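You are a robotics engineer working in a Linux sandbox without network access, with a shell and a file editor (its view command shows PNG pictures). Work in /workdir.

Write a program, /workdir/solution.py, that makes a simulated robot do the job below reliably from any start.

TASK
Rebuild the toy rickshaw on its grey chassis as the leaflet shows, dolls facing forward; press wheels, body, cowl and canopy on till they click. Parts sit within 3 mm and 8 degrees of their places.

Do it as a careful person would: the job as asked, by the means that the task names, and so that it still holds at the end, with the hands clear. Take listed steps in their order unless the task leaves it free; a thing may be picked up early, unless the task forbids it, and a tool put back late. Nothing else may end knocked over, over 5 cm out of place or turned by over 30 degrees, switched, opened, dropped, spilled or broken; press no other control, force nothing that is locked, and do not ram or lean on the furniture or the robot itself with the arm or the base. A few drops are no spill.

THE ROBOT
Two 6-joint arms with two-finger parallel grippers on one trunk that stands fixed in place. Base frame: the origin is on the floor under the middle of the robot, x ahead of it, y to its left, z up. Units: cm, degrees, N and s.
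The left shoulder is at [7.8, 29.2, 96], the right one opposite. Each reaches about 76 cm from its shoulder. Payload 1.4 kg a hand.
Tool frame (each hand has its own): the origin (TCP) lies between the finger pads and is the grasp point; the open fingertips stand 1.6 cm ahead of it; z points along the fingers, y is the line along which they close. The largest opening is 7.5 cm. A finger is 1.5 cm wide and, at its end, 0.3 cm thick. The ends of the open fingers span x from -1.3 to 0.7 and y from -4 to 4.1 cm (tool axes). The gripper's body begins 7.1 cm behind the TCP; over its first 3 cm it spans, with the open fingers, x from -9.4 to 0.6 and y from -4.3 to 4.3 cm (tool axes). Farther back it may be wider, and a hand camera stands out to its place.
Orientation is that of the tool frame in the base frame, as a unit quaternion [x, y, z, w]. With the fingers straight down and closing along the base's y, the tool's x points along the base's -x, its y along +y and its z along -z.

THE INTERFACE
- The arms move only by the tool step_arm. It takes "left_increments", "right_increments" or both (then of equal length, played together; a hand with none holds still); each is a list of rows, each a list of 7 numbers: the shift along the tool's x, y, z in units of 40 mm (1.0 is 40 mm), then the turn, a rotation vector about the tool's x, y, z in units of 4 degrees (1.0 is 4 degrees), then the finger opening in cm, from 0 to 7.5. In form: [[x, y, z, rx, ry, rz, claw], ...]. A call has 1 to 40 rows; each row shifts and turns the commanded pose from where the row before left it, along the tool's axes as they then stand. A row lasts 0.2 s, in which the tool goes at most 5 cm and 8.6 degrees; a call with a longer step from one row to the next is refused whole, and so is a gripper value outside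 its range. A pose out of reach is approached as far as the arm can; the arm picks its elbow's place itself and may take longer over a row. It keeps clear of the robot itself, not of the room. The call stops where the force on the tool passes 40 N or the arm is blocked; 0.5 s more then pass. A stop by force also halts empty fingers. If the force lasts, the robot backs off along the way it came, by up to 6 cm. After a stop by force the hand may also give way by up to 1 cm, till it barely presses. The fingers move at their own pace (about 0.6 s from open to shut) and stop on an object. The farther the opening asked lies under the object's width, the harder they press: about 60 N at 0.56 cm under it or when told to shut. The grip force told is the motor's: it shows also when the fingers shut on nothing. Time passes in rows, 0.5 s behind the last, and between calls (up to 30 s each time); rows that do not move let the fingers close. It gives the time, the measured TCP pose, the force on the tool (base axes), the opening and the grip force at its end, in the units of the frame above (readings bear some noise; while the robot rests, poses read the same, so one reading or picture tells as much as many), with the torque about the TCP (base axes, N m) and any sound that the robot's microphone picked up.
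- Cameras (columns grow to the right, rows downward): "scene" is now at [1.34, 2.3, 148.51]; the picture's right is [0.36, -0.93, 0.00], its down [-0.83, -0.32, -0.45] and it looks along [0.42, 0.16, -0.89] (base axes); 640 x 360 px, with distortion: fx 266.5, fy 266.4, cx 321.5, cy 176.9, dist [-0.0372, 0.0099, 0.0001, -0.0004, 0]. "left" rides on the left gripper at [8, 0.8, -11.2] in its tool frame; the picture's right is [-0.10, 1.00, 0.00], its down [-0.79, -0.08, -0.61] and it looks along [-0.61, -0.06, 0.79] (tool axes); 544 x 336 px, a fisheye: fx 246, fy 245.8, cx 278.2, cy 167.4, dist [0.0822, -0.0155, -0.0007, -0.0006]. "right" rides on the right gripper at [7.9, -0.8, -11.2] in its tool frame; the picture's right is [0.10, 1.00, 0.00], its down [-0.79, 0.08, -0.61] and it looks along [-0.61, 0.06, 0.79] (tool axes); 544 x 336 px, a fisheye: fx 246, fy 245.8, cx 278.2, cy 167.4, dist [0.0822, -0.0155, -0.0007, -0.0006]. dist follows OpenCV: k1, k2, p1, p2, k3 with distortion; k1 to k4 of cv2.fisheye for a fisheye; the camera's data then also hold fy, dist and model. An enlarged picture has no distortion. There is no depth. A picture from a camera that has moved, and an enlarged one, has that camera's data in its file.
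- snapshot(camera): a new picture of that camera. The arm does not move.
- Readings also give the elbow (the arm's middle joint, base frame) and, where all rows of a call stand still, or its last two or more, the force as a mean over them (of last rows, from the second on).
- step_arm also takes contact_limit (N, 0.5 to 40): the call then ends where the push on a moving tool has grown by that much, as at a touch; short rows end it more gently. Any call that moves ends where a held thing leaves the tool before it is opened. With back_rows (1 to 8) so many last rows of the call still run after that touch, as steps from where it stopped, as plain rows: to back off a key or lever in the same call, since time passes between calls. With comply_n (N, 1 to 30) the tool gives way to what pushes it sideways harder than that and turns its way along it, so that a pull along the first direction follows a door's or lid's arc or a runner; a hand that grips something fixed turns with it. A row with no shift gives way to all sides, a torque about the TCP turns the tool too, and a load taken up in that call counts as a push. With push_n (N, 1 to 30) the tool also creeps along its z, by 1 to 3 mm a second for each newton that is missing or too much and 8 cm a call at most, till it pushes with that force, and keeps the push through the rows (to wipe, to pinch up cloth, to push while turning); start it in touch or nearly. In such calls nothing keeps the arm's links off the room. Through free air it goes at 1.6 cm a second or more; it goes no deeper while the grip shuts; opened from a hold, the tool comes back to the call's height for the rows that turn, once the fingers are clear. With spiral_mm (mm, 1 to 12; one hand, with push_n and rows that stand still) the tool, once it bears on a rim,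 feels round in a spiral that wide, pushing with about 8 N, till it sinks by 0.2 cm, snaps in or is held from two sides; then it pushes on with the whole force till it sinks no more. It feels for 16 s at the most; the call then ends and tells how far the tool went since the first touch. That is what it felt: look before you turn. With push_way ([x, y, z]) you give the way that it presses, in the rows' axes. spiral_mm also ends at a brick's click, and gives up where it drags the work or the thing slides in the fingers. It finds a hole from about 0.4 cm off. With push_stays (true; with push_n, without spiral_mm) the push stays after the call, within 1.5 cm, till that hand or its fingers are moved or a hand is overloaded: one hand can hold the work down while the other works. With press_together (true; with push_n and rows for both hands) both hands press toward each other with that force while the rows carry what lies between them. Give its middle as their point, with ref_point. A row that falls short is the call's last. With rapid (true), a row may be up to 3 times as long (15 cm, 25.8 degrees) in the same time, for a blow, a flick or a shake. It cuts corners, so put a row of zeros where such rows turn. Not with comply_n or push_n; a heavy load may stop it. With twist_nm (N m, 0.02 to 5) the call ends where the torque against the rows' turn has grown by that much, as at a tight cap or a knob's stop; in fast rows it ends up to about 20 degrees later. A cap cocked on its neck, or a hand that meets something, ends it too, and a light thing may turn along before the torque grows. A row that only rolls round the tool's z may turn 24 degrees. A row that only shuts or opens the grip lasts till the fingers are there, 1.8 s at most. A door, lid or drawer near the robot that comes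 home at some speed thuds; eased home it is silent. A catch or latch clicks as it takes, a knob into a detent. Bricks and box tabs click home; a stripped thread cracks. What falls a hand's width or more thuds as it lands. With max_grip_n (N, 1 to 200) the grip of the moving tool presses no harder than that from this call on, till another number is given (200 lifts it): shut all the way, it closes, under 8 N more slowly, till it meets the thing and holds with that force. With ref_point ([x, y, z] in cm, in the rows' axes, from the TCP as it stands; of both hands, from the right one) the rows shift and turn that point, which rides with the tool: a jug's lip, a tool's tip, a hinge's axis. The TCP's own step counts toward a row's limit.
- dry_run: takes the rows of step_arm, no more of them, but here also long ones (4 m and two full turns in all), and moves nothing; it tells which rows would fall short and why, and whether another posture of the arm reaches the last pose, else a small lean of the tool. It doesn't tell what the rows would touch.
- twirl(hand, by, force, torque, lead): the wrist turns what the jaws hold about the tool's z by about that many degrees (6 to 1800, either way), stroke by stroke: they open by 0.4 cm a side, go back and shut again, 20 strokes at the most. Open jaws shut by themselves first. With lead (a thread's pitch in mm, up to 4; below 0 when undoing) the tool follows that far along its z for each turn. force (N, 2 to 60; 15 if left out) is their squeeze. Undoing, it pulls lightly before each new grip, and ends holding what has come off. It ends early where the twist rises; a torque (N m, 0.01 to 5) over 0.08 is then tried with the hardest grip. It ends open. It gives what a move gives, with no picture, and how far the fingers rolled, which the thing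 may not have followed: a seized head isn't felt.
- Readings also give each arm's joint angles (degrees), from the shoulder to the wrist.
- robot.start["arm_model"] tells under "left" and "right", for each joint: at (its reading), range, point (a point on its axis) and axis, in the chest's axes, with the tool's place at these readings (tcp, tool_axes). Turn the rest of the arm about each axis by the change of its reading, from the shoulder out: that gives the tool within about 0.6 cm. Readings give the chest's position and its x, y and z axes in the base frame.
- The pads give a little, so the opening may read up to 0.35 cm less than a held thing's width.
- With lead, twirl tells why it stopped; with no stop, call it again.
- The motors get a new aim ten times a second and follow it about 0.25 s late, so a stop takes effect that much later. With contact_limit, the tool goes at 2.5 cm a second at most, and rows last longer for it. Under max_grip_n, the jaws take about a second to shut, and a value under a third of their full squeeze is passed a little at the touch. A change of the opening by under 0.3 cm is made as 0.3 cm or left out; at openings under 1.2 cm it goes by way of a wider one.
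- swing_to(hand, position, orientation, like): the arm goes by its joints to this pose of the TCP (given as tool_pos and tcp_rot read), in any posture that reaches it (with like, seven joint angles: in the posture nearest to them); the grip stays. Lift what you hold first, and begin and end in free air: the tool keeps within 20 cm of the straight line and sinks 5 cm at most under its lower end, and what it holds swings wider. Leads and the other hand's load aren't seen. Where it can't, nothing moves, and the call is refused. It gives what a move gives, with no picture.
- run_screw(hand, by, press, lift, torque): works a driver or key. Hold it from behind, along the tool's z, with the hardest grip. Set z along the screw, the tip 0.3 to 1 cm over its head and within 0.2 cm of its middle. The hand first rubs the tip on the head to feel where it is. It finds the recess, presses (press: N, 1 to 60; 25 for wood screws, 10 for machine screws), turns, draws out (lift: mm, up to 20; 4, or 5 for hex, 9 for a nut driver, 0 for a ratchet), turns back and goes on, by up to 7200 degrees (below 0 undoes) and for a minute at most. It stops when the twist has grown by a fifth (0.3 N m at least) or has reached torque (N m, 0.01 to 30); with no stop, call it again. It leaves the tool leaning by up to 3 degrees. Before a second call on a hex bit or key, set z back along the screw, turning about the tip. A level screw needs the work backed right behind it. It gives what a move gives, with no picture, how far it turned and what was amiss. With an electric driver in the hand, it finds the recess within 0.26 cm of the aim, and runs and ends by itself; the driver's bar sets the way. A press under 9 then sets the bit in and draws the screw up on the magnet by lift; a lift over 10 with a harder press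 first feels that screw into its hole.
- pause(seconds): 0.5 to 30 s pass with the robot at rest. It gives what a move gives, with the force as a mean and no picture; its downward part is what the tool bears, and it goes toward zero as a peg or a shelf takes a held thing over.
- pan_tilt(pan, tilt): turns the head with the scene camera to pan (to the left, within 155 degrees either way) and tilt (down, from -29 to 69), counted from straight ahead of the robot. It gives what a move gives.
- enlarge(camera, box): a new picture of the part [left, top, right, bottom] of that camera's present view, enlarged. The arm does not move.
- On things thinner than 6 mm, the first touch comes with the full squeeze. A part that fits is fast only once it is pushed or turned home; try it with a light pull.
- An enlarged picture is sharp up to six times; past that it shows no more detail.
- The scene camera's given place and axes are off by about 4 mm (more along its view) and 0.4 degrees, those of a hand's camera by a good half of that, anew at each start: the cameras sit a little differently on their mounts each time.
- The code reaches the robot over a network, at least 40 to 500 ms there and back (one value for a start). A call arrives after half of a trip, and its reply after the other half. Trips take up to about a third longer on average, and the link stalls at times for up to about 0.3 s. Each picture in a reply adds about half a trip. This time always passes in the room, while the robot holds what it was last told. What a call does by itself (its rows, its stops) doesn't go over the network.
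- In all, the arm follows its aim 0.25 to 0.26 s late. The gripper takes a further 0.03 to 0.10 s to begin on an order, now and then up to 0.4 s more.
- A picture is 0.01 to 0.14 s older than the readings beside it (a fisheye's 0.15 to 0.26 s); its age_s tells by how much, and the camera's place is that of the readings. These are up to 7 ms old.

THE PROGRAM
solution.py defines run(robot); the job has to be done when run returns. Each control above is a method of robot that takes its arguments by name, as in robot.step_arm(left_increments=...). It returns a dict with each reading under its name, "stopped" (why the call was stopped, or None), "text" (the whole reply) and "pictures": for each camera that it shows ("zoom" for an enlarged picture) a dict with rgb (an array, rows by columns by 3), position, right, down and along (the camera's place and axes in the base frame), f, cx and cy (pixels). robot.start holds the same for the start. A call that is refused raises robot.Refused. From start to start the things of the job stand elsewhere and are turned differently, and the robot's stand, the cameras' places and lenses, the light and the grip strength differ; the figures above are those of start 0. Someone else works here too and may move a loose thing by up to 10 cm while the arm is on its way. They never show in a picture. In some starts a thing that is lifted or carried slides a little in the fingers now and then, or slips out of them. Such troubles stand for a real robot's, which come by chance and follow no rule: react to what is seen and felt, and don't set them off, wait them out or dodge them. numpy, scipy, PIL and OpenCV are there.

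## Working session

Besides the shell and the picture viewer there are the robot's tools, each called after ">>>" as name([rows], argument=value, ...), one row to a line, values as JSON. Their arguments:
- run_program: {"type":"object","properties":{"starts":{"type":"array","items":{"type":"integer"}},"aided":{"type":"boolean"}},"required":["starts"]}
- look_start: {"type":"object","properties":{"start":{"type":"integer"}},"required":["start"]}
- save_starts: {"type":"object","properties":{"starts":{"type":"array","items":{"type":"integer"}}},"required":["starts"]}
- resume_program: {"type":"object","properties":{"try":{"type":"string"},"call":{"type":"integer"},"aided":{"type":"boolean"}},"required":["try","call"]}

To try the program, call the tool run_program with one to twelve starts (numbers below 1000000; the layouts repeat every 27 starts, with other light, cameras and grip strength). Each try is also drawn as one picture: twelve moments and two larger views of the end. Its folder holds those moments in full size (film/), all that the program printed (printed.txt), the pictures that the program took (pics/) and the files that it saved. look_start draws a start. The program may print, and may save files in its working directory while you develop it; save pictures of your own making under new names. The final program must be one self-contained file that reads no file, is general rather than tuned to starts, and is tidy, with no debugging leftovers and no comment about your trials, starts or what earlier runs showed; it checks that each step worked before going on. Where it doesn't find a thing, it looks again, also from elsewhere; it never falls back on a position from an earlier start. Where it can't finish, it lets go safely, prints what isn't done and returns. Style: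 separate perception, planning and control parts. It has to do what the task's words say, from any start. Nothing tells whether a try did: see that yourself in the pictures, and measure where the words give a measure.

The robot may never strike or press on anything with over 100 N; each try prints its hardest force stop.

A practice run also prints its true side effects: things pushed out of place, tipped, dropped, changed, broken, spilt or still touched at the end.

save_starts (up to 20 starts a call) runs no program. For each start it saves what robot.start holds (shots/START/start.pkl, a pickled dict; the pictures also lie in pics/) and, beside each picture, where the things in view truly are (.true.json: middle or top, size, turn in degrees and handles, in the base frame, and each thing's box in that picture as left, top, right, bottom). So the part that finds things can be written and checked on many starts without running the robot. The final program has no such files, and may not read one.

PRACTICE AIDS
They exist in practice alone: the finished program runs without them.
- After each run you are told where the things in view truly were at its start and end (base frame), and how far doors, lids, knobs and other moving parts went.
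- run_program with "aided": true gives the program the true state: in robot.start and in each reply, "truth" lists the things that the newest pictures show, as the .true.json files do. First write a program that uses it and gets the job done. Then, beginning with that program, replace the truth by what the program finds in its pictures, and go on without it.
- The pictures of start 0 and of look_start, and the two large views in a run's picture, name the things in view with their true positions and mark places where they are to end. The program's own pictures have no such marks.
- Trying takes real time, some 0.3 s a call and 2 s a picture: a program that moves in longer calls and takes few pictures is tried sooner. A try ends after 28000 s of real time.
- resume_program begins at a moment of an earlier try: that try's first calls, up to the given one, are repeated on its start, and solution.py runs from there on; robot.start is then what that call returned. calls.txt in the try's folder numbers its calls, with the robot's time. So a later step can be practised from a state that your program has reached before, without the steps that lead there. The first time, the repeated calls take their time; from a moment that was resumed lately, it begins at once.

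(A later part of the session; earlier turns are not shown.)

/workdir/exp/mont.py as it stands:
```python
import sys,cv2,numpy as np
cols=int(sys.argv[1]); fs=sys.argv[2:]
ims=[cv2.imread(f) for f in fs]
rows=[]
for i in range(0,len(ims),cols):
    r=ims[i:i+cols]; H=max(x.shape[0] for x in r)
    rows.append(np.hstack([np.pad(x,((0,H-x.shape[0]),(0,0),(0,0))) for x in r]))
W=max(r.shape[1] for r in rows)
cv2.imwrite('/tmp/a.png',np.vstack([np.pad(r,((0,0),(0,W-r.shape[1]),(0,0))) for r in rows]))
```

>>> run_program(starts=[0,6], aided=true)

```text
start 0: the program ran to its end; ended at 110 s after 94 calls; force stops 0; side effects: none; picture: runs/012_start0/film.png
truly, at the start (base frame, cm): rickshaw chassis middle [34.5, 14.9, 75.0], turned -17.0 degrees; rear bench middle [48.3, 48.0, 76.4], turned -82.0 degrees; passenger doll middle [49.4, 40.1, 76.4], turned -82.0 degrees; driver seat middle [39.2, 0.0, 76.0], turned -91.0 degrees; driver doll middle [34.3, -22.9, 76.4], turned 77.0 degrees; handlebar middle [52.2, -5.7, 74.9], turned -90.0 degrees; toy suitcase middle [43.2, -23.0, 75.2], turned 90.0 degrees; rickshaw wheel middle [36.7, 57.9, 74.9], turned -82.0 degrees; rickshaw wheel middle [37.7, 51.0, 74.9], turned -82.0 degrees; rickshaw wheel middle [38.7, 44.0, 74.9], turned -82.0 degrees; rickshaw wheel middle [39.8, 37.1, 74.9], turned -82.0 degrees; rear body middle [46.8, 57.5, 76.0], turned -82.0 degrees; front cowl middle [49.4, -1.5, 75.7], turned -91.0 degrees; rickshaw canopy middle [49.1, -17.0, 77.6], turned -91.0 degrees; white parts tray middle [44.2, -11.2, 74.8], turned -91.0 degrees; cream parts tray middle [44.0, 48.4, 74.7], turned -82.0 degrees
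truly, at the end (base frame, cm): rickshaw chassis middle [34.3, 14.1, 75.0], turned -30.0 degrees; rear bench middle [48.3, 48.0, 76.4], turned -82.0 degrees; passenger doll middle [49.4, 40.1, 76.4], turned -82.0 degrees; driver seat middle [39.2, 0.0, 76.0], turned -91.0 degrees; driver doll middle [34.3, -22.9, 76.4], turned 77.0 degrees; toy suitcase middle [43.2, -23.0, 75.2], turned 90.0 degrees; rickshaw wheel middle [36.7, 57.9, 74.9], turned -82.0 degrees; rickshaw wheel middle [37.7, 51.0, 74.9], turned -82.0 degrees; rickshaw wheel middle [38.7, 44.0, 74.9], turned -82.0 degrees; rickshaw wheel middle [43.8, 12.3, 74.5], turned 1.0 degrees; rear body middle [46.8, 57.5, 76.0], turned -82.0 degrees; front cowl middle [49.4, -1.5, 75.7], turned -91.0 degrees; rickshaw canopy middle [49.1, -17.0, 77.6], turned -91.0 degrees; white parts tray middle [44.2, -11.2, 74.8], turned -91.0 degrees; rickshaw leaflet middle [70.9, -8.7, 87.3], turned -98.0 degrees; teal painting t-shirt middle [81.3, 27.1, 77.7], its own corners (two of the hem, then the upper outer ends) [[73.3, 27.2, 74.2], [80.7, 28.2, 74.1], [86.2, 17.7, 74.1], [75.9, 35.4, 74.1]], the middle of its top edge [89.7, 25.7, 74.5], 19% lying open

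start 6: the program ran to its end; ended at 106 s after 89 calls; force stops 0; side effects: auto chassis is still touched; picture: runs/012_start6/film.png
truly, at the start (base frame, cm): rickshaw chassis middle [34.5, 15.0, 75.0], turned 35.0 degrees; rear bench middle [50.2, 40.2, 76.4], turned -90.0 degrees; passenger doll middle [50.2, 32.2, 76.4], turned -90.0 degrees; driver seat middle [37.7, -7.4, 76.0], turned -89.0 degrees; driver doll middle [41.1, -17.8, 76.4], turned -134.0 degrees; handlebar middle [55.5, -26.0, 74.5], turned -90.0 degrees; toy suitcase middle [33.8, -30.0, 75.2], turned -92.0 degrees; rickshaw wheel middle [40.1, 51.6, 74.9], turned -90.0 degrees; rickshaw wheel middle [40.1, 44.6, 74.9], turned -90.0 degrees; rickshaw wheel middle [40.2, 37.6, 74.9], turned -90.0 degrees; rickshaw wheel middle [40.2, 30.6, 74.9], turned -90.0 degrees; rear body middle [50.1, 49.8, 76.0], turned -90.0 degrees; front cowl middle [47.9, -8.6, 75.7], turned -89.0 degrees; rickshaw canopy middle [47.4, -19.4, 77.6], turned 90.0 degrees; white parts tray middle [43.0, -18.5, 74.8], turned -89.0 degrees; rickshaw leaflet middle [67.0, -11.8, 87.3], turned -91.0 degrees
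truly, at the end (base frame, cm): rickshaw chassis middle [37.0, 13.7, 87.4], turned 37.0 degrees; rear bench middle [50.2, 40.2, 76.4], turned -90.0 degrees; passenger doll middle [50.2, 32.2, 76.4], turned -90.0 degrees; driver seat middle [37.7, -7.4, 76.0], turned -89.0 degrees; driver doll middle [41.1, -17.8, 76.4], turned -134.0 degrees; handlebar middle [55.5, -26.0, 74.5], turned -90.0 degrees; toy suitcase middle [33.8, -30.0, 75.2], turned -92.0 degrees; rickshaw wheel middle [40.1, 51.6, 74.9], turned -90.0 degrees; rickshaw wheel middle [40.1, 44.6, 74.9], turned -90.0 degrees; rickshaw wheel middle [40.2, 37.6, 74.9], turned -90.0 degrees; rickshaw wheel middle [33.1, 11.1, 90.5], turned -147.0 degrees; rear body middle [50.1, 49.8, 76.0], turned -90.0 degrees; front cowl middle [47.9, -8.6, 75.7], turned -89.0 degrees; rickshaw canopy middle [47.4, -19.4, 77.6], turned 90.0 degrees; cream parts tray middle [46.0, 41.2, 74.7], turned -90.0 degrees; white parts tray middle [43.0, -18.5, 74.8], turned -89.0 degrees
```

```bash
cd /workdir && grep -n -B3 -A3 -m2 STOP runs/012_start0/log.txt; echo; sed -n '/held call/,$p' runs/012_start6/log.txt; cd runs/012_start6; python3 ../../exp/mont.py 4 v_*h1.png $(ls v_*p.png | sed -n '3,4p') v_*back.png v_*end.png
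```

```text
13-  gripped chassis 4.91 60.2 [0.53 0.95 1.49] [ 0.04 -0.08 -0.05  0.57  0.23 -0.05]
14-  see 26 right chassis ag 0.84 ext 36.8 sur 1.1 [-0.13  0.09  0.02  0.69 -0.09  0.17]
15-  in hand [-0.17 -0.    0.03  0.12 -0.15 -0.1 ] 4.91
16:   STOP 27 stopped in row 2 (right hand): the held thing left the tool; the commanded pose is now the measured one
17-  see 29 left wheel3 ag 0.83 ext 16.5 sur 1.1 [ 0.02 -0.12  0.16  0.29 -0.1   0.08]
18-  see 31 left wheel3 ag 0.87 ext 16.7 sur 1.3 [ 0.08 -0.07  0.06  0.27  0.05  0.01]
19-  miss [-0.09 -0.03  0.19 -0.1  -0.02 -0.13]

CHECKPOINT held call 34 clock 48.1
meeting -31.048829157962796 1.12328482752469 [30.89  9.89 87.41] [ 35.01  65.46  89.26 -64.87  17.77  90.3 ] [ 37.4   24.85  82.1   75.19  90.84 -20.62]
  see 36 right chassis ag 0.76 ext 34.4 sur 1.6 [ 0.04 -0.02 -0.02 -0.17 -0.37 -0.09]
  see 38 left wheel3 ag 0.94 ext 13.5 sur 0.3 [ 0.    0.   -0.01  0.2  -0.   -0.04]
  see 38 left chassis ag 0.91 ext 25.6 sur 2.6 [-0.68  0.23 -0.08  0.26  0.92 -0.02]
  see 39 right chassis ag 0.85 ext 22.9 sur 0.5 [ 0.01  0.01 -0.   -0.03 -0.02  0.02]
  see 39 right wheel3 ag 0.96 ext 7.0 sur 1.5 [-0.03  0.08 -0.13 -0.46 -0.38 -0.14]
 rel [-0.66 -0.09  2.61  0.36 -0.5  -0.92] [0.04 0.05 0.05]
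  see 42 left wheel3 ag 0.94 ext 13.5 sur 0.3 [ 0.   -0.   -0.    0.11  0.03 -0.04]
  see 42 left chassis ag 0.94 ext 22.7 sur 1.5 [-0.15 -0.02  0.08 -0.01 -0.14 -0.11]
  see 43 right chassis ag 0.86 ext 22.9 sur 0.4 [ 0.01  0.01 -0.   -0.05 -0.    0.02]
  see 43 right wheel3 ag 0.99 ext 6.0 sur 0.9 [-0.01  0.02 -0.03 -0.27 -0.02  0.07]
 rel [-0.13 -0.1   1.12 -0.01  0.29  0.02] [0.03 0.04 0.03]
 rel [-0.02  0.02  0.95 -0.13  0.06  0.08]
CHECKPOINT hover call 46 clock 63.8
press 0.15 [-0.04  0.01  0.88 -0.3   0.03 -0.09] L [-0.    0.02  0.07  0.06  0.1   0.  ] [-0.01  0.17  0.25] R [ 0.   -0.01  0.    0.08  0.17  0.01] [-0.33 -0.18 -0.16] []
press 0.3 [-0.03 -0.02  0.76 -0.3   0.02 -0.09] L [0.02 0.01 0.19 0.06 0.1  0.  ] [-0.21 -0.26  0.22] R [ 0.   -0.01  0.    0.08  0.17  0.01] [-0.44 -0.16  0.01] []
press 0.45 [ 0.04  0.04  0.55 -0.09 -0.4  -0.  ] L [-0.03 -0.03  0.43  0.26 -0.01  0.1 ] [ 0.66 -0.77  0.5 ] R [-0.02 -0.02  0.   -0.06  0.01 -0.17] [-0.29 -0.21 -0.36] []
press 0.6 [ 0.05  0.02  0.39 -0.08 -0.41  0.15] L [-0.01 -0.03  0.59  0.26 -0.01 -0.05] [ 0.39 -0.3   0.11] R [-0.02 -0.02  0.   -0.06  0.01 -0.17] [-0.43  0.47 -0.34] []
  see 51 left wheel3 ag 0.94 ext 13.7 sur 0.2 [ 0.   -0.    0.    0.07  0.04  0.02]
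  see 51 left chassis ag 0.97 ext 22.2 sur 0.4 [-0.   -0.04  0.01  0.14  0.05 -0.17]
  see 52 right chassis ag 0.86 ext 22.5 sur 0.5 [ 0.01  0.01 -0.   -0.06  0.04  0.  ]
  see 52 right wheel3 ag 0.94 ext 3.7 sur 0.6 [-0.    0.03 -0.04 -0.08 -0.03  0.05]
 rel [ 0.06  0.04  0.36  0.02 -0.27  0.16] [0.03 0.04 0.03]
press 0.75 [ 0.05  0.09  0.32  0.11 -0.21  0.16] L [-0.06 -0.03  0.64  0.2  -0.11 -0.06] [ 0.01 -0.01  0.47] R [-0.02 -0.03  0.   -0.06  0.01 -0.17] [-0.59 -0.26 -0.52] []
press 0.9 [ 0.03  0.05  0.19  0.02 -0.44  0.25] L [-0.03 -0.03  0.83  0.2  -0.11 -0.06] [ 0.08 -0.25  1.67] R [-0.   -0.07 -0.01 -0.02 -0.07 -0.41] [-0.22 -0.07 -2.22] []
press 1.05 [-0.    0.04  0.16 -0.01 -0.52  0.18] L [-0.03 -0.01  0.88  0.2  -0.11 -0.06] [-0.01 -0.61  2.79] R [-0.   -0.09 -0.01 -0.01  0.01 -0.49] [-0.45  0.55 -2.46] []
press 1.2 [ 0.05  0.05  0.12 -0.12 -1.    0.18] L [-0.04 -0.07  1.    0.2  -0.11 -0.06] [ 0.2  -0.88  3.96] R [-0.02 -0.13 -0.   -0.02  0.02 -0.99] [-0.03  0.5  -3.93] []
  see 57 left wheel3 ag 0.93 ext 13.9 sur 0.2 [ 0.   -0.    0.    0.07  0.02  0.01]
  see 57 left chassis ag 0.95 ext 22.1 sur 0.4 [ 0.   -0.06  0.02 -0.   -0.11 -0.06]
  see 58 right chassis ag 0.86 ext 22.5 sur 0.4 [ 0.    0.   -0.   -0.06  0.02 -0.  ]
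  see 58 right wheel3 ag 0.92 ext 3.1 sur 0.3 [-0.01  0.01  0.   -0.01 -0.1  -0.03]
 rel [ 0.06  0.05  0.17 -0.08 -1.05  0.25] [0.03 0.03 0.03]
press 1.35 [ 0.06  0.04  0.12 -0.21 -1.16  0.27] L [-0.03 -0.09  1.11  0.2  -0.11 -0.06] [-0.09 -0.81  4.25] R [-0.   -0.18 -0.01  0.08  0.01 -1.14] [-0.39  0.38 -3.69] []
press 1.5 [ 0.03  0.02  0.11 -0.24 -1.23  0.35] L [ 0.01 -0.07  1.22  0.2  -0.11 -0.06] [ 0.32 -0.75  4.9 ] R [ 0.01 -0.27 -0.01  0.09 -0.07 -1.22] [-0.07  0.85 -4.53] []
press 1.65 [ 0.05  0.08  0.1  -0.41 -1.24  0.45] L [-0.03 -0.07  1.33  0.2  -0.11 -0.06] [ 0.02 -1.07  5.58] R [ 0.   -0.38 -0.    0.26 -0.15 -1.27] [ 0.27  1.12 -5.06] []
press 1.8 [ 0.05  0.06  0.06 -0.46 -1.39  0.46] L [-0.   -0.09  1.45  0.2  -0.11 -0.06] [ 0.08 -1.08  6.2 ] R [ 0.02 -0.45  0.01  0.29 -0.15 -1.43] [ 0.38  0.87 -5.85] []
  see 63 left wheel3 ag 0.97 ext 13.9 sur 0.2 [ 0.   -0.    0.    0.09  0.01  0.01]
  see 63 left chassis ag 0.94 ext 22.1 sur 0.5 [ 0.02 -0.07 -0.    0.05  0.05 -0.12]
  see 64 right chassis ag 0.85 ext 22.4 sur 0.3 [ 0.    0.   -0.   -0.06  0.02 -0.  ]
  see 64 right wheel3 ag 0.98 ext 2.9 sur 0.4 [-0.01 -0.    0.03  0.01 -0.11 -0.03]
 rel [ 0.06  0.05  0.14 -0.35 -1.39  0.39] [0.03 0.03 0.03]
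press 1.95 [ 0.07  0.02  0.13 -0.42 -1.59  0.59] L [ 0.02 -0.09  1.64  0.24 -0.27 -0.16] [ 0.2  -1.14  7.51] R [ 0.01 -0.62 -0.02  0.48 -0.23 -1.65] [ 0.09  0.76 -7.05] []
press 2.1 [ 0.08 -0.03  0.13 -0.42 -1.6   0.59] L [ 0.04 -0.09  1.75  0.24 -0.27 -0.16] [ 0.28 -1.39  7.38] R [ 0.   -0.73 -0.04  0.48 -0.23 -1.65] [-0.23  1.07 -6.48] []
press 2.25 [ 0.07 -0.02  0.09 -0.66 -1.78  0.68] L [ 0.05 -0.09  1.89  0.2  -0.11 -0.16] [ 0.44 -1.7   8.56] R [ 0.01 -0.82 -0.02  0.52 -0.31 -1.89] [-0.46  1.22 -8.09] []
press 2.4 [ 0.08 -0.01  0.06 -0.72 -1.93  0.59] L [ 0.04 -0.1   1.96  0.2  -0.11 -0.06] [-0.39 -1.53  8.68] R [ 0.   -0.85 -0.02  0.54 -0.31 -2.05] [-0.19  1.1  -7.82] []
  see 69 left wheel3 ag 0.96 ext 14.1 sur 0.2 [ 0.   -0.    0.    0.08  0.01  0.01]
  see 69 left chassis ag 0.94 ext 22.1 sur 0.6 [-0.02 -0.09 -0.04  0.02 -0.02 -0.14]
  see 70 right chassis ag 0.87 ext 22.4 sur 0.2 [ 0.    0.   -0.   -0.06 -0.01 -0.  ]
  see 70 right wheel3 ag 0.92 ext 3.0 sur 0.3 [-0.01  0.01  0.   -0.   -0.09 -0.03]
 rel [ 0.06  0.04  0.13 -0.65 -1.89  0.58] [0.03 0.03 0.03]
press 2.55 [ 0.09 -0.    0.08 -0.74 -2.12  0.68] L [ 0.07 -0.11  2.14  0.2  -0.11 -0.06] [ 0.37 -1.7   9.57] R [-0.03 -0.97 -0.03  0.58 -0.39 -2.29] [-0.31  1.52 -9.74] []
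press 2.7 [ 0.09  0.01  0.06 -0.8  -2.27  0.68] L [ 0.05 -0.1   2.21  0.2  -0.11 -0.06] [-0.12 -1.72 10.01] R [-0.02 -1.01 -0.03  0.6  -0.39 -2.45] [-0.27  1.33 -9.65] []
press 2.85 [ 0.07 -0.    0.04 -1.06 -2.52  0.78] L [ 0.09 -0.11  2.34  0.26 -0.01 -0.05] [ 0.73 -1.45 11.28] R [-0.   -1.11 -0.02  0.71 -0.48 -2.68] [ -0.23   1.64 -10.81] []
press 3.0 [ 0.08 -0.02  0.01 -1.08 -2.77  0.96] L [ 0.11 -0.11  2.45  0.26 -0.01 -0.15] [ 0.37 -2.04 11.52] R [-0.01 -1.17 -0.02  0.67 -0.55 -2.94] [ -0.19   1.65 -11.35] []
  see 75 left wheel3 ag 0.92 ext 14.1 sur 0.2 [ 0.   -0.    0.    0.07  0.01  0.01]
  see 75 left chassis ag 0.94 ext 21.9 sur 0.7 [-0.01 -0.09 -0.06  0.01  0.09 -0.16]
  see 76 right chassis ag 0.83 ext 22.4 sur 0.3 [ 0.    0.   -0.   -0.05 -0.02  0.01]
  see 76 right wheel3 ag 0.92 ext 2.9 sur 0.3 [-0.01  0.    0.    0.   -0.09 -0.03]
 rel [ 0.07  0.03  0.09 -1.03 -2.73  0.86] [0.03 0.03 0.03]
press 3.15 [ 0.06  0.03  0.07 -1.27 -2.89  0.96] L [ 0.14 -0.09  2.57  0.26 -0.01 -0.15] [-0.15 -2.12 12.5 ] R [-0.03 -1.26 -0.    0.86 -0.63 -3.15] [ -0.36   1.56 -11.89] []
press 3.3 [ 0.11  0.02  0.02 -1.33 -2.86  0.98] L [ 0.15 -0.14  2.71  0.26 -0.01 -0.15] [ 0.3  -1.98 12.7 ] R [-0.01 -1.36 -0.01  0.94 -0.64 -3.14] [ -0.46   1.96 -12.27] []
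press 3.45 [ 0.08  0.05 -0.01 -1.3  -2.78  1.04] L [ 0.14 -0.13  2.86  0.2  -0.11 -0.06] [ 0.78 -2.23 14.26] R [ 0.01 -1.49 -0.    1.03 -0.79 -3.13] [ -0.69   2.12 -13.3 ] []
   SOUND 80 heard snap
press 3.6 [ 0.13  0.03 -0.12 -1.27 -2.09  1.31] L [ 0.15 -0.06  3.01  0.04 -0.16 -0.16] [-0.09 -2.06 13.52] R [-0.07 -1.58  0.01  1.2  -0.95 -2.61] [ -0.16   1.94 -13.  ] []
  see 81 left wheel3 ag 0.84 ext 14.1 sur 0.9 [-0.    0.    0.01  0.09 -0.01  0.  ]
  see 81 left chassis ag 0.94 ext 22.0 sur 0.8 [-0.03 -0.11 -0.03 -0.12 -0.05 -0.18]
  see 82 right chassis ag 0.81 ext 20.8 sur 0.4 [-0.    0.    0.   -0.05 -0.04  0.02]
  see 82 right wheel3 ag 0.91 ext 2.5 sur 0.9 [-0.03 -0.03  0.09  0.11 -0.17 -0.09]
 rel [ 0.07  0.03  0.06 -1.22 -2.11  1.29] [0.03 0.03 0.03]
CHECKPOINT pressed call 82 clock 97.3
  see 84 left wheel3 ag 0.88 ext 13.8 sur 0.7 [ 0.    0.    0.01  0.09 -0.01  0.03]
  see 84 left chassis ag 0.94 ext 22.2 sur 0.9 [-0.05  0.18  0.09  0.39 -0.15  0.08]
  see 85 right chassis ag 0.82 ext 22.1 sur 0.4 [-0.    0.    0.   -0.04 -0.04  0.03]
  see 85 right wheel3 ag 0.87 ext 3.3 sur 1.2 [ 0.04  0.13 -0.22 -0.25 -0.01  0.02]
 rel [ 0.07  0.04  0.07  0.38 -1.22  0.53] [0.04 0.04 0.03]
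  see 88 left wheel3 ag 1.00 ext 16.8 sur 0.7 [ 0.03 -0.09 -0.04  1.86  0.41  0.06]
  see 88 left chassis ag 0.97 ext 23.2 sur 0.7 [ 0.04 -0.02 -0.03  0.06  0.03 -0.04]
  see 89 right chassis ag 0.82 ext 22.1 sur 0.5 [-0.    0.    0.   -0.04 -0.05  0.04]
  see 89 right wheel3 ag 1.00 ext 5.2 sur 1.1 [-0.    0.05 -0.11 -0.07 -0.38  0.1 ]
 rel [ 0.08  0.08  0.04  2.25 -1.14  0.94] [0.03 0.03 0.03]
[{'name': 'rickshaw chassis', 'centre': [37.0, 13.7, 87.4], 'size': [15.7, 5.0, 2.0], 'yaw': 37.0, 'tilt': 90, 'foot_top_z': [84.8, 89.9]}, {'name': 'rickshaw wheel', 'centre': [33.1, 11.1, 90.5], 'size': [3.4, 3.4, 1.1], 'yaw': -147.0, 'tilt': 0, 'foot_top_z': [89.9, 91.0]}]
```

View /tmp/a.png

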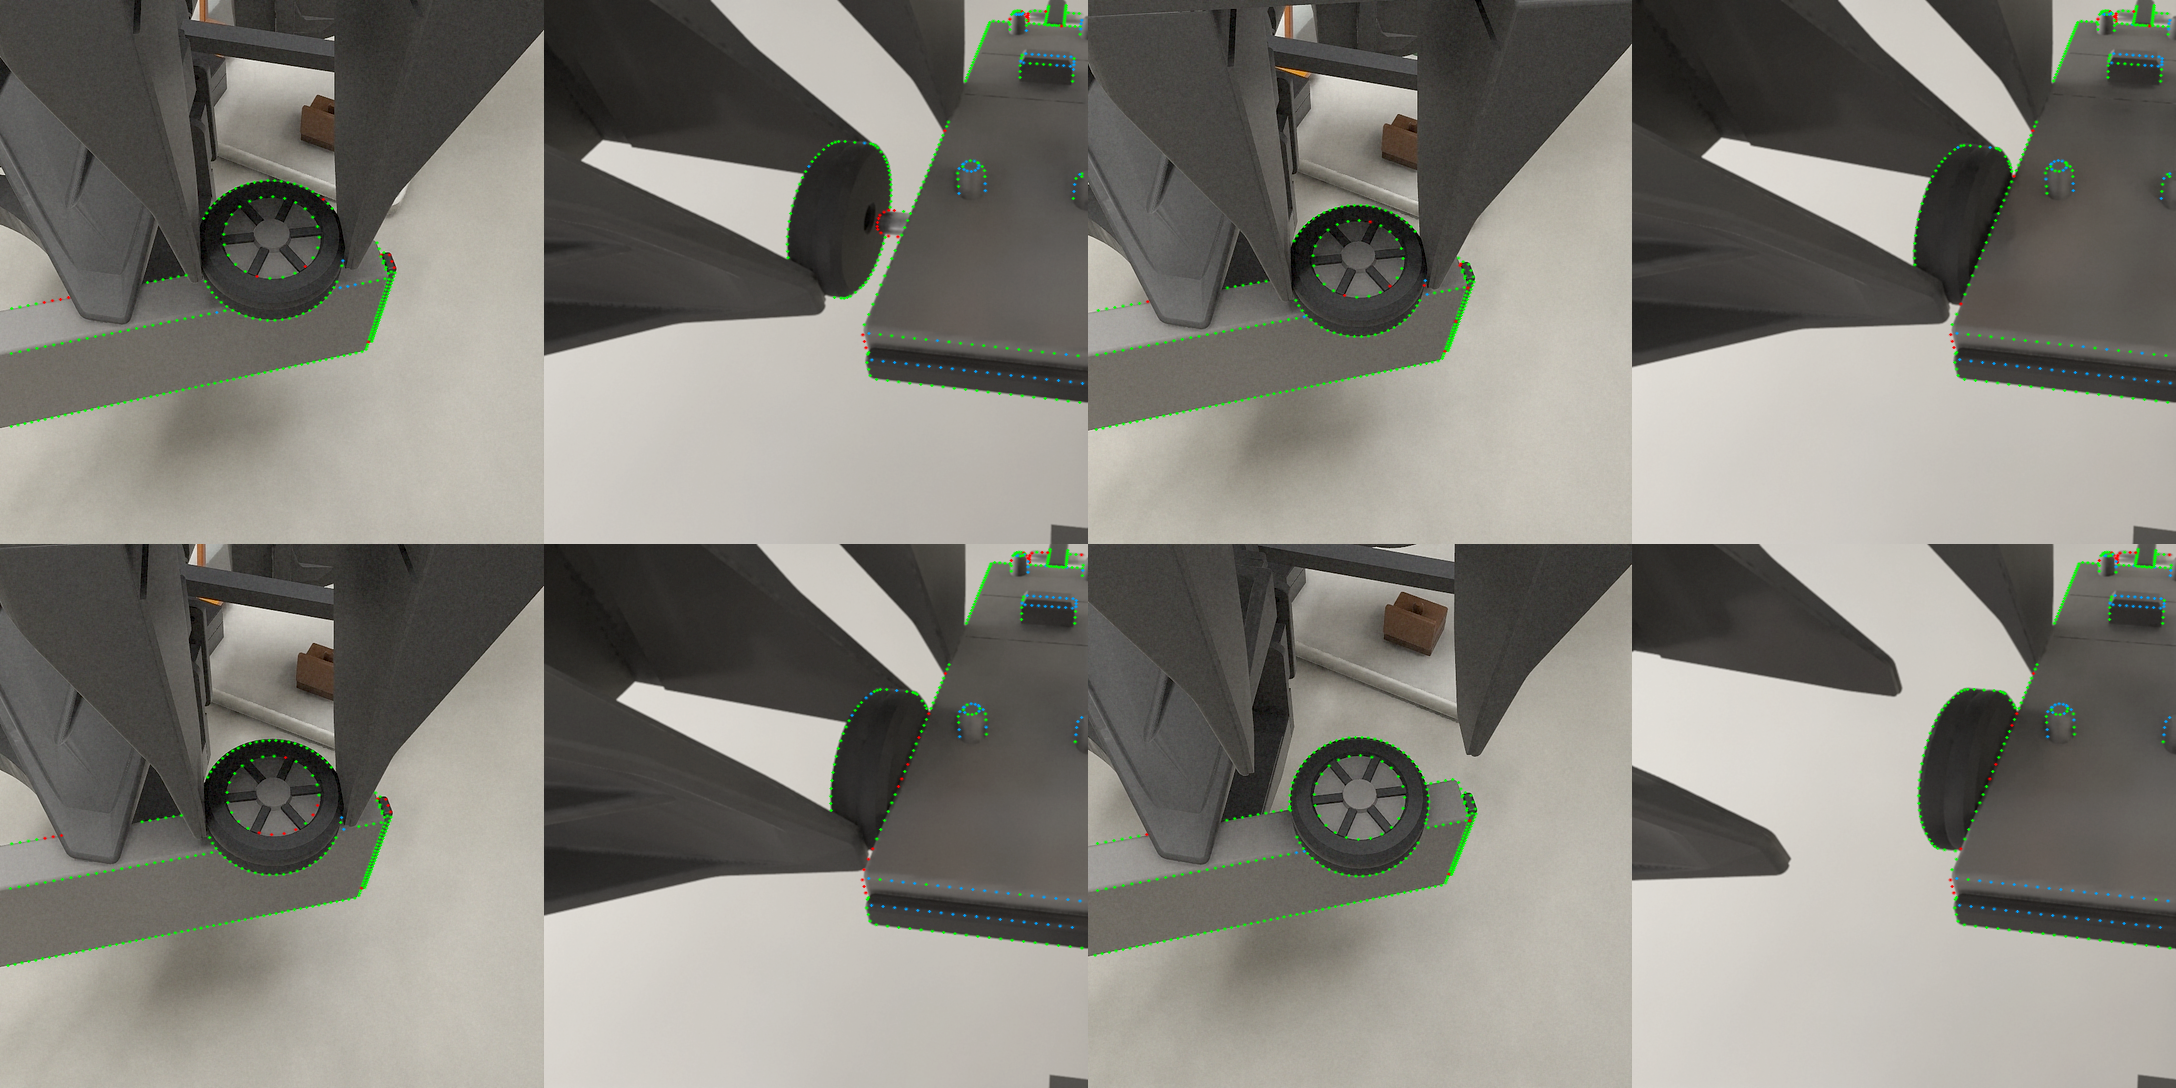

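```bash
cd /workdir && ls -la . src exp runs && wc -l src/*.py exp/*.py
```

```text
.:
total 40
drwxr-xr-x  8 agent agent 4096 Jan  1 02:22 .
drwxr-xr-x 22 root  root  4096 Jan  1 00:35 ..
drwxr-xr-x  3 agent agent 4096 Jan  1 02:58 exp
drwxr-xr-x  2 agent agent 4096 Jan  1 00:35 pics
drwxr-xr-x 17 agent agent 4096 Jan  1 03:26 runs
drwxr-xr-x 19 agent agent 4096 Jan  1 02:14 shots
-rw-r--r--  1 agent agent 1914 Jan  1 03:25 solution.py
drwxr-xr-x  3 agent agent 4096 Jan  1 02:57 src
drwxr-xr-x  3 agent agent 4096 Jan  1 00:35 start0

exp:
total 68
drwxr-xr-x 3 agent agent  4096 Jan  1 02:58 .
drwxr-xr-x 8 agent agent  4096 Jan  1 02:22 ..
drwxr-xr-x 2 agent agent  4096 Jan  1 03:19 __pycache__
-rw-r--r-- 1 agent agent  4785 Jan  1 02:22 basic.py
-rw-r--r-- 1 agent agent  5214 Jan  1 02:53 dev.py
-rw-r--r-- 1 agent agent  7579 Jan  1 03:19 h.py
-rw-r--r-- 1 agent agent   397 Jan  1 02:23 mont.py
-rw-r--r-- 1 agent agent  4600 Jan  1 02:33 pm.py
-rw-r--r-- 1 agent agent  2039 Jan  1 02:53 t_ekf.py
-rw-r--r-- 1 agent agent 13632 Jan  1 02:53 vision_old.py

runs:
total 68
drwxr-xr-x 17 agent agent 4096 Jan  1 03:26 .
drwxr-xr-x  8 agent agent 4096 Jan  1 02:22 ..
drwxr-xr-x  3 agent agent 4096 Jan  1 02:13 002_start1
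drwxr-xr-x  4 agent agent 4096 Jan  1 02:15 004_start0
drwxr-xr-x  4 agent agent 4096 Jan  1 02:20 005_start0
drwxr-xr-x  4 agent agent 4096 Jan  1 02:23 006_start0
drwxr-xr-x  4 agent agent 4096 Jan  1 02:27 007_start0
drwxr-xr-x  4 agent agent 4096 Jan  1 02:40 008_start0
drwxr-xr-x  4 agent agent 4096 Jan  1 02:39 008_start6
drwxr-xr-x  4 agent agent 4096 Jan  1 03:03 009_start0
drwxr-xr-x  4 agent agent 4096 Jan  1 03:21 010_start0
drwxr-xr-x  4 agent agent 4096 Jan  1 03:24 011_start0
drwxr-xr-x  4 agent agent 4096 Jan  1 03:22 011_start10
drwxr-xr-x  4 agent agent 4096 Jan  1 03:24 011_start3
drwxr-xr-x  4 agent agent 4096 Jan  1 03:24 011_start6
drwxr-xr-x  4 agent agent 4096 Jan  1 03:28 012_start0
drwxr-xr-x  4 agent agent 4096 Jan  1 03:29 012_start6

src:
total 80
drwxr-xr-x 3 agent agent  4096 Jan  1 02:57 .
drwxr-xr-x 8 agent agent  4096 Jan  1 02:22 ..
drwxr-xr-x 2 agent agent  4096 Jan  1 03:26 __pycache__
-rw-r--r-- 1 agent agent  7427 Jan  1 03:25 belief.py
-rw-r--r-- 1 agent agent  2221 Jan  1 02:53 geo.py
-rw-r--r-- 1 agent agent  4201 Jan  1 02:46 kin.py
-rw-r--r-- 1 agent agent  5286 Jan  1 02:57 parts.py
-rw-r--r-- 1 agent agent  7022 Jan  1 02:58 plan.py
-rw-r--r-- 1 agent agent  5479 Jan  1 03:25 rig.py
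-rw-r--r-- 1 agent agent  5853 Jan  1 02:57 shapes.py
-rw-r--r-- 1 agent agent 12912 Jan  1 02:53 vision.py
  158 src/belief.py
   90 src/geo.py
   74 src/kin.py
   86 src/parts.py
  143 src/plan.py
  132 src/rig.py
  111 src/shapes.py
  235 src/vision.py
   97 exp/basic.py
   88 exp/dev.py
  123 exp/h.py
    9 exp/mont.py
   51 exp/pm.py
   26 exp/t_ekf.py
  260 exp/vision_old.py
 1683 total
```

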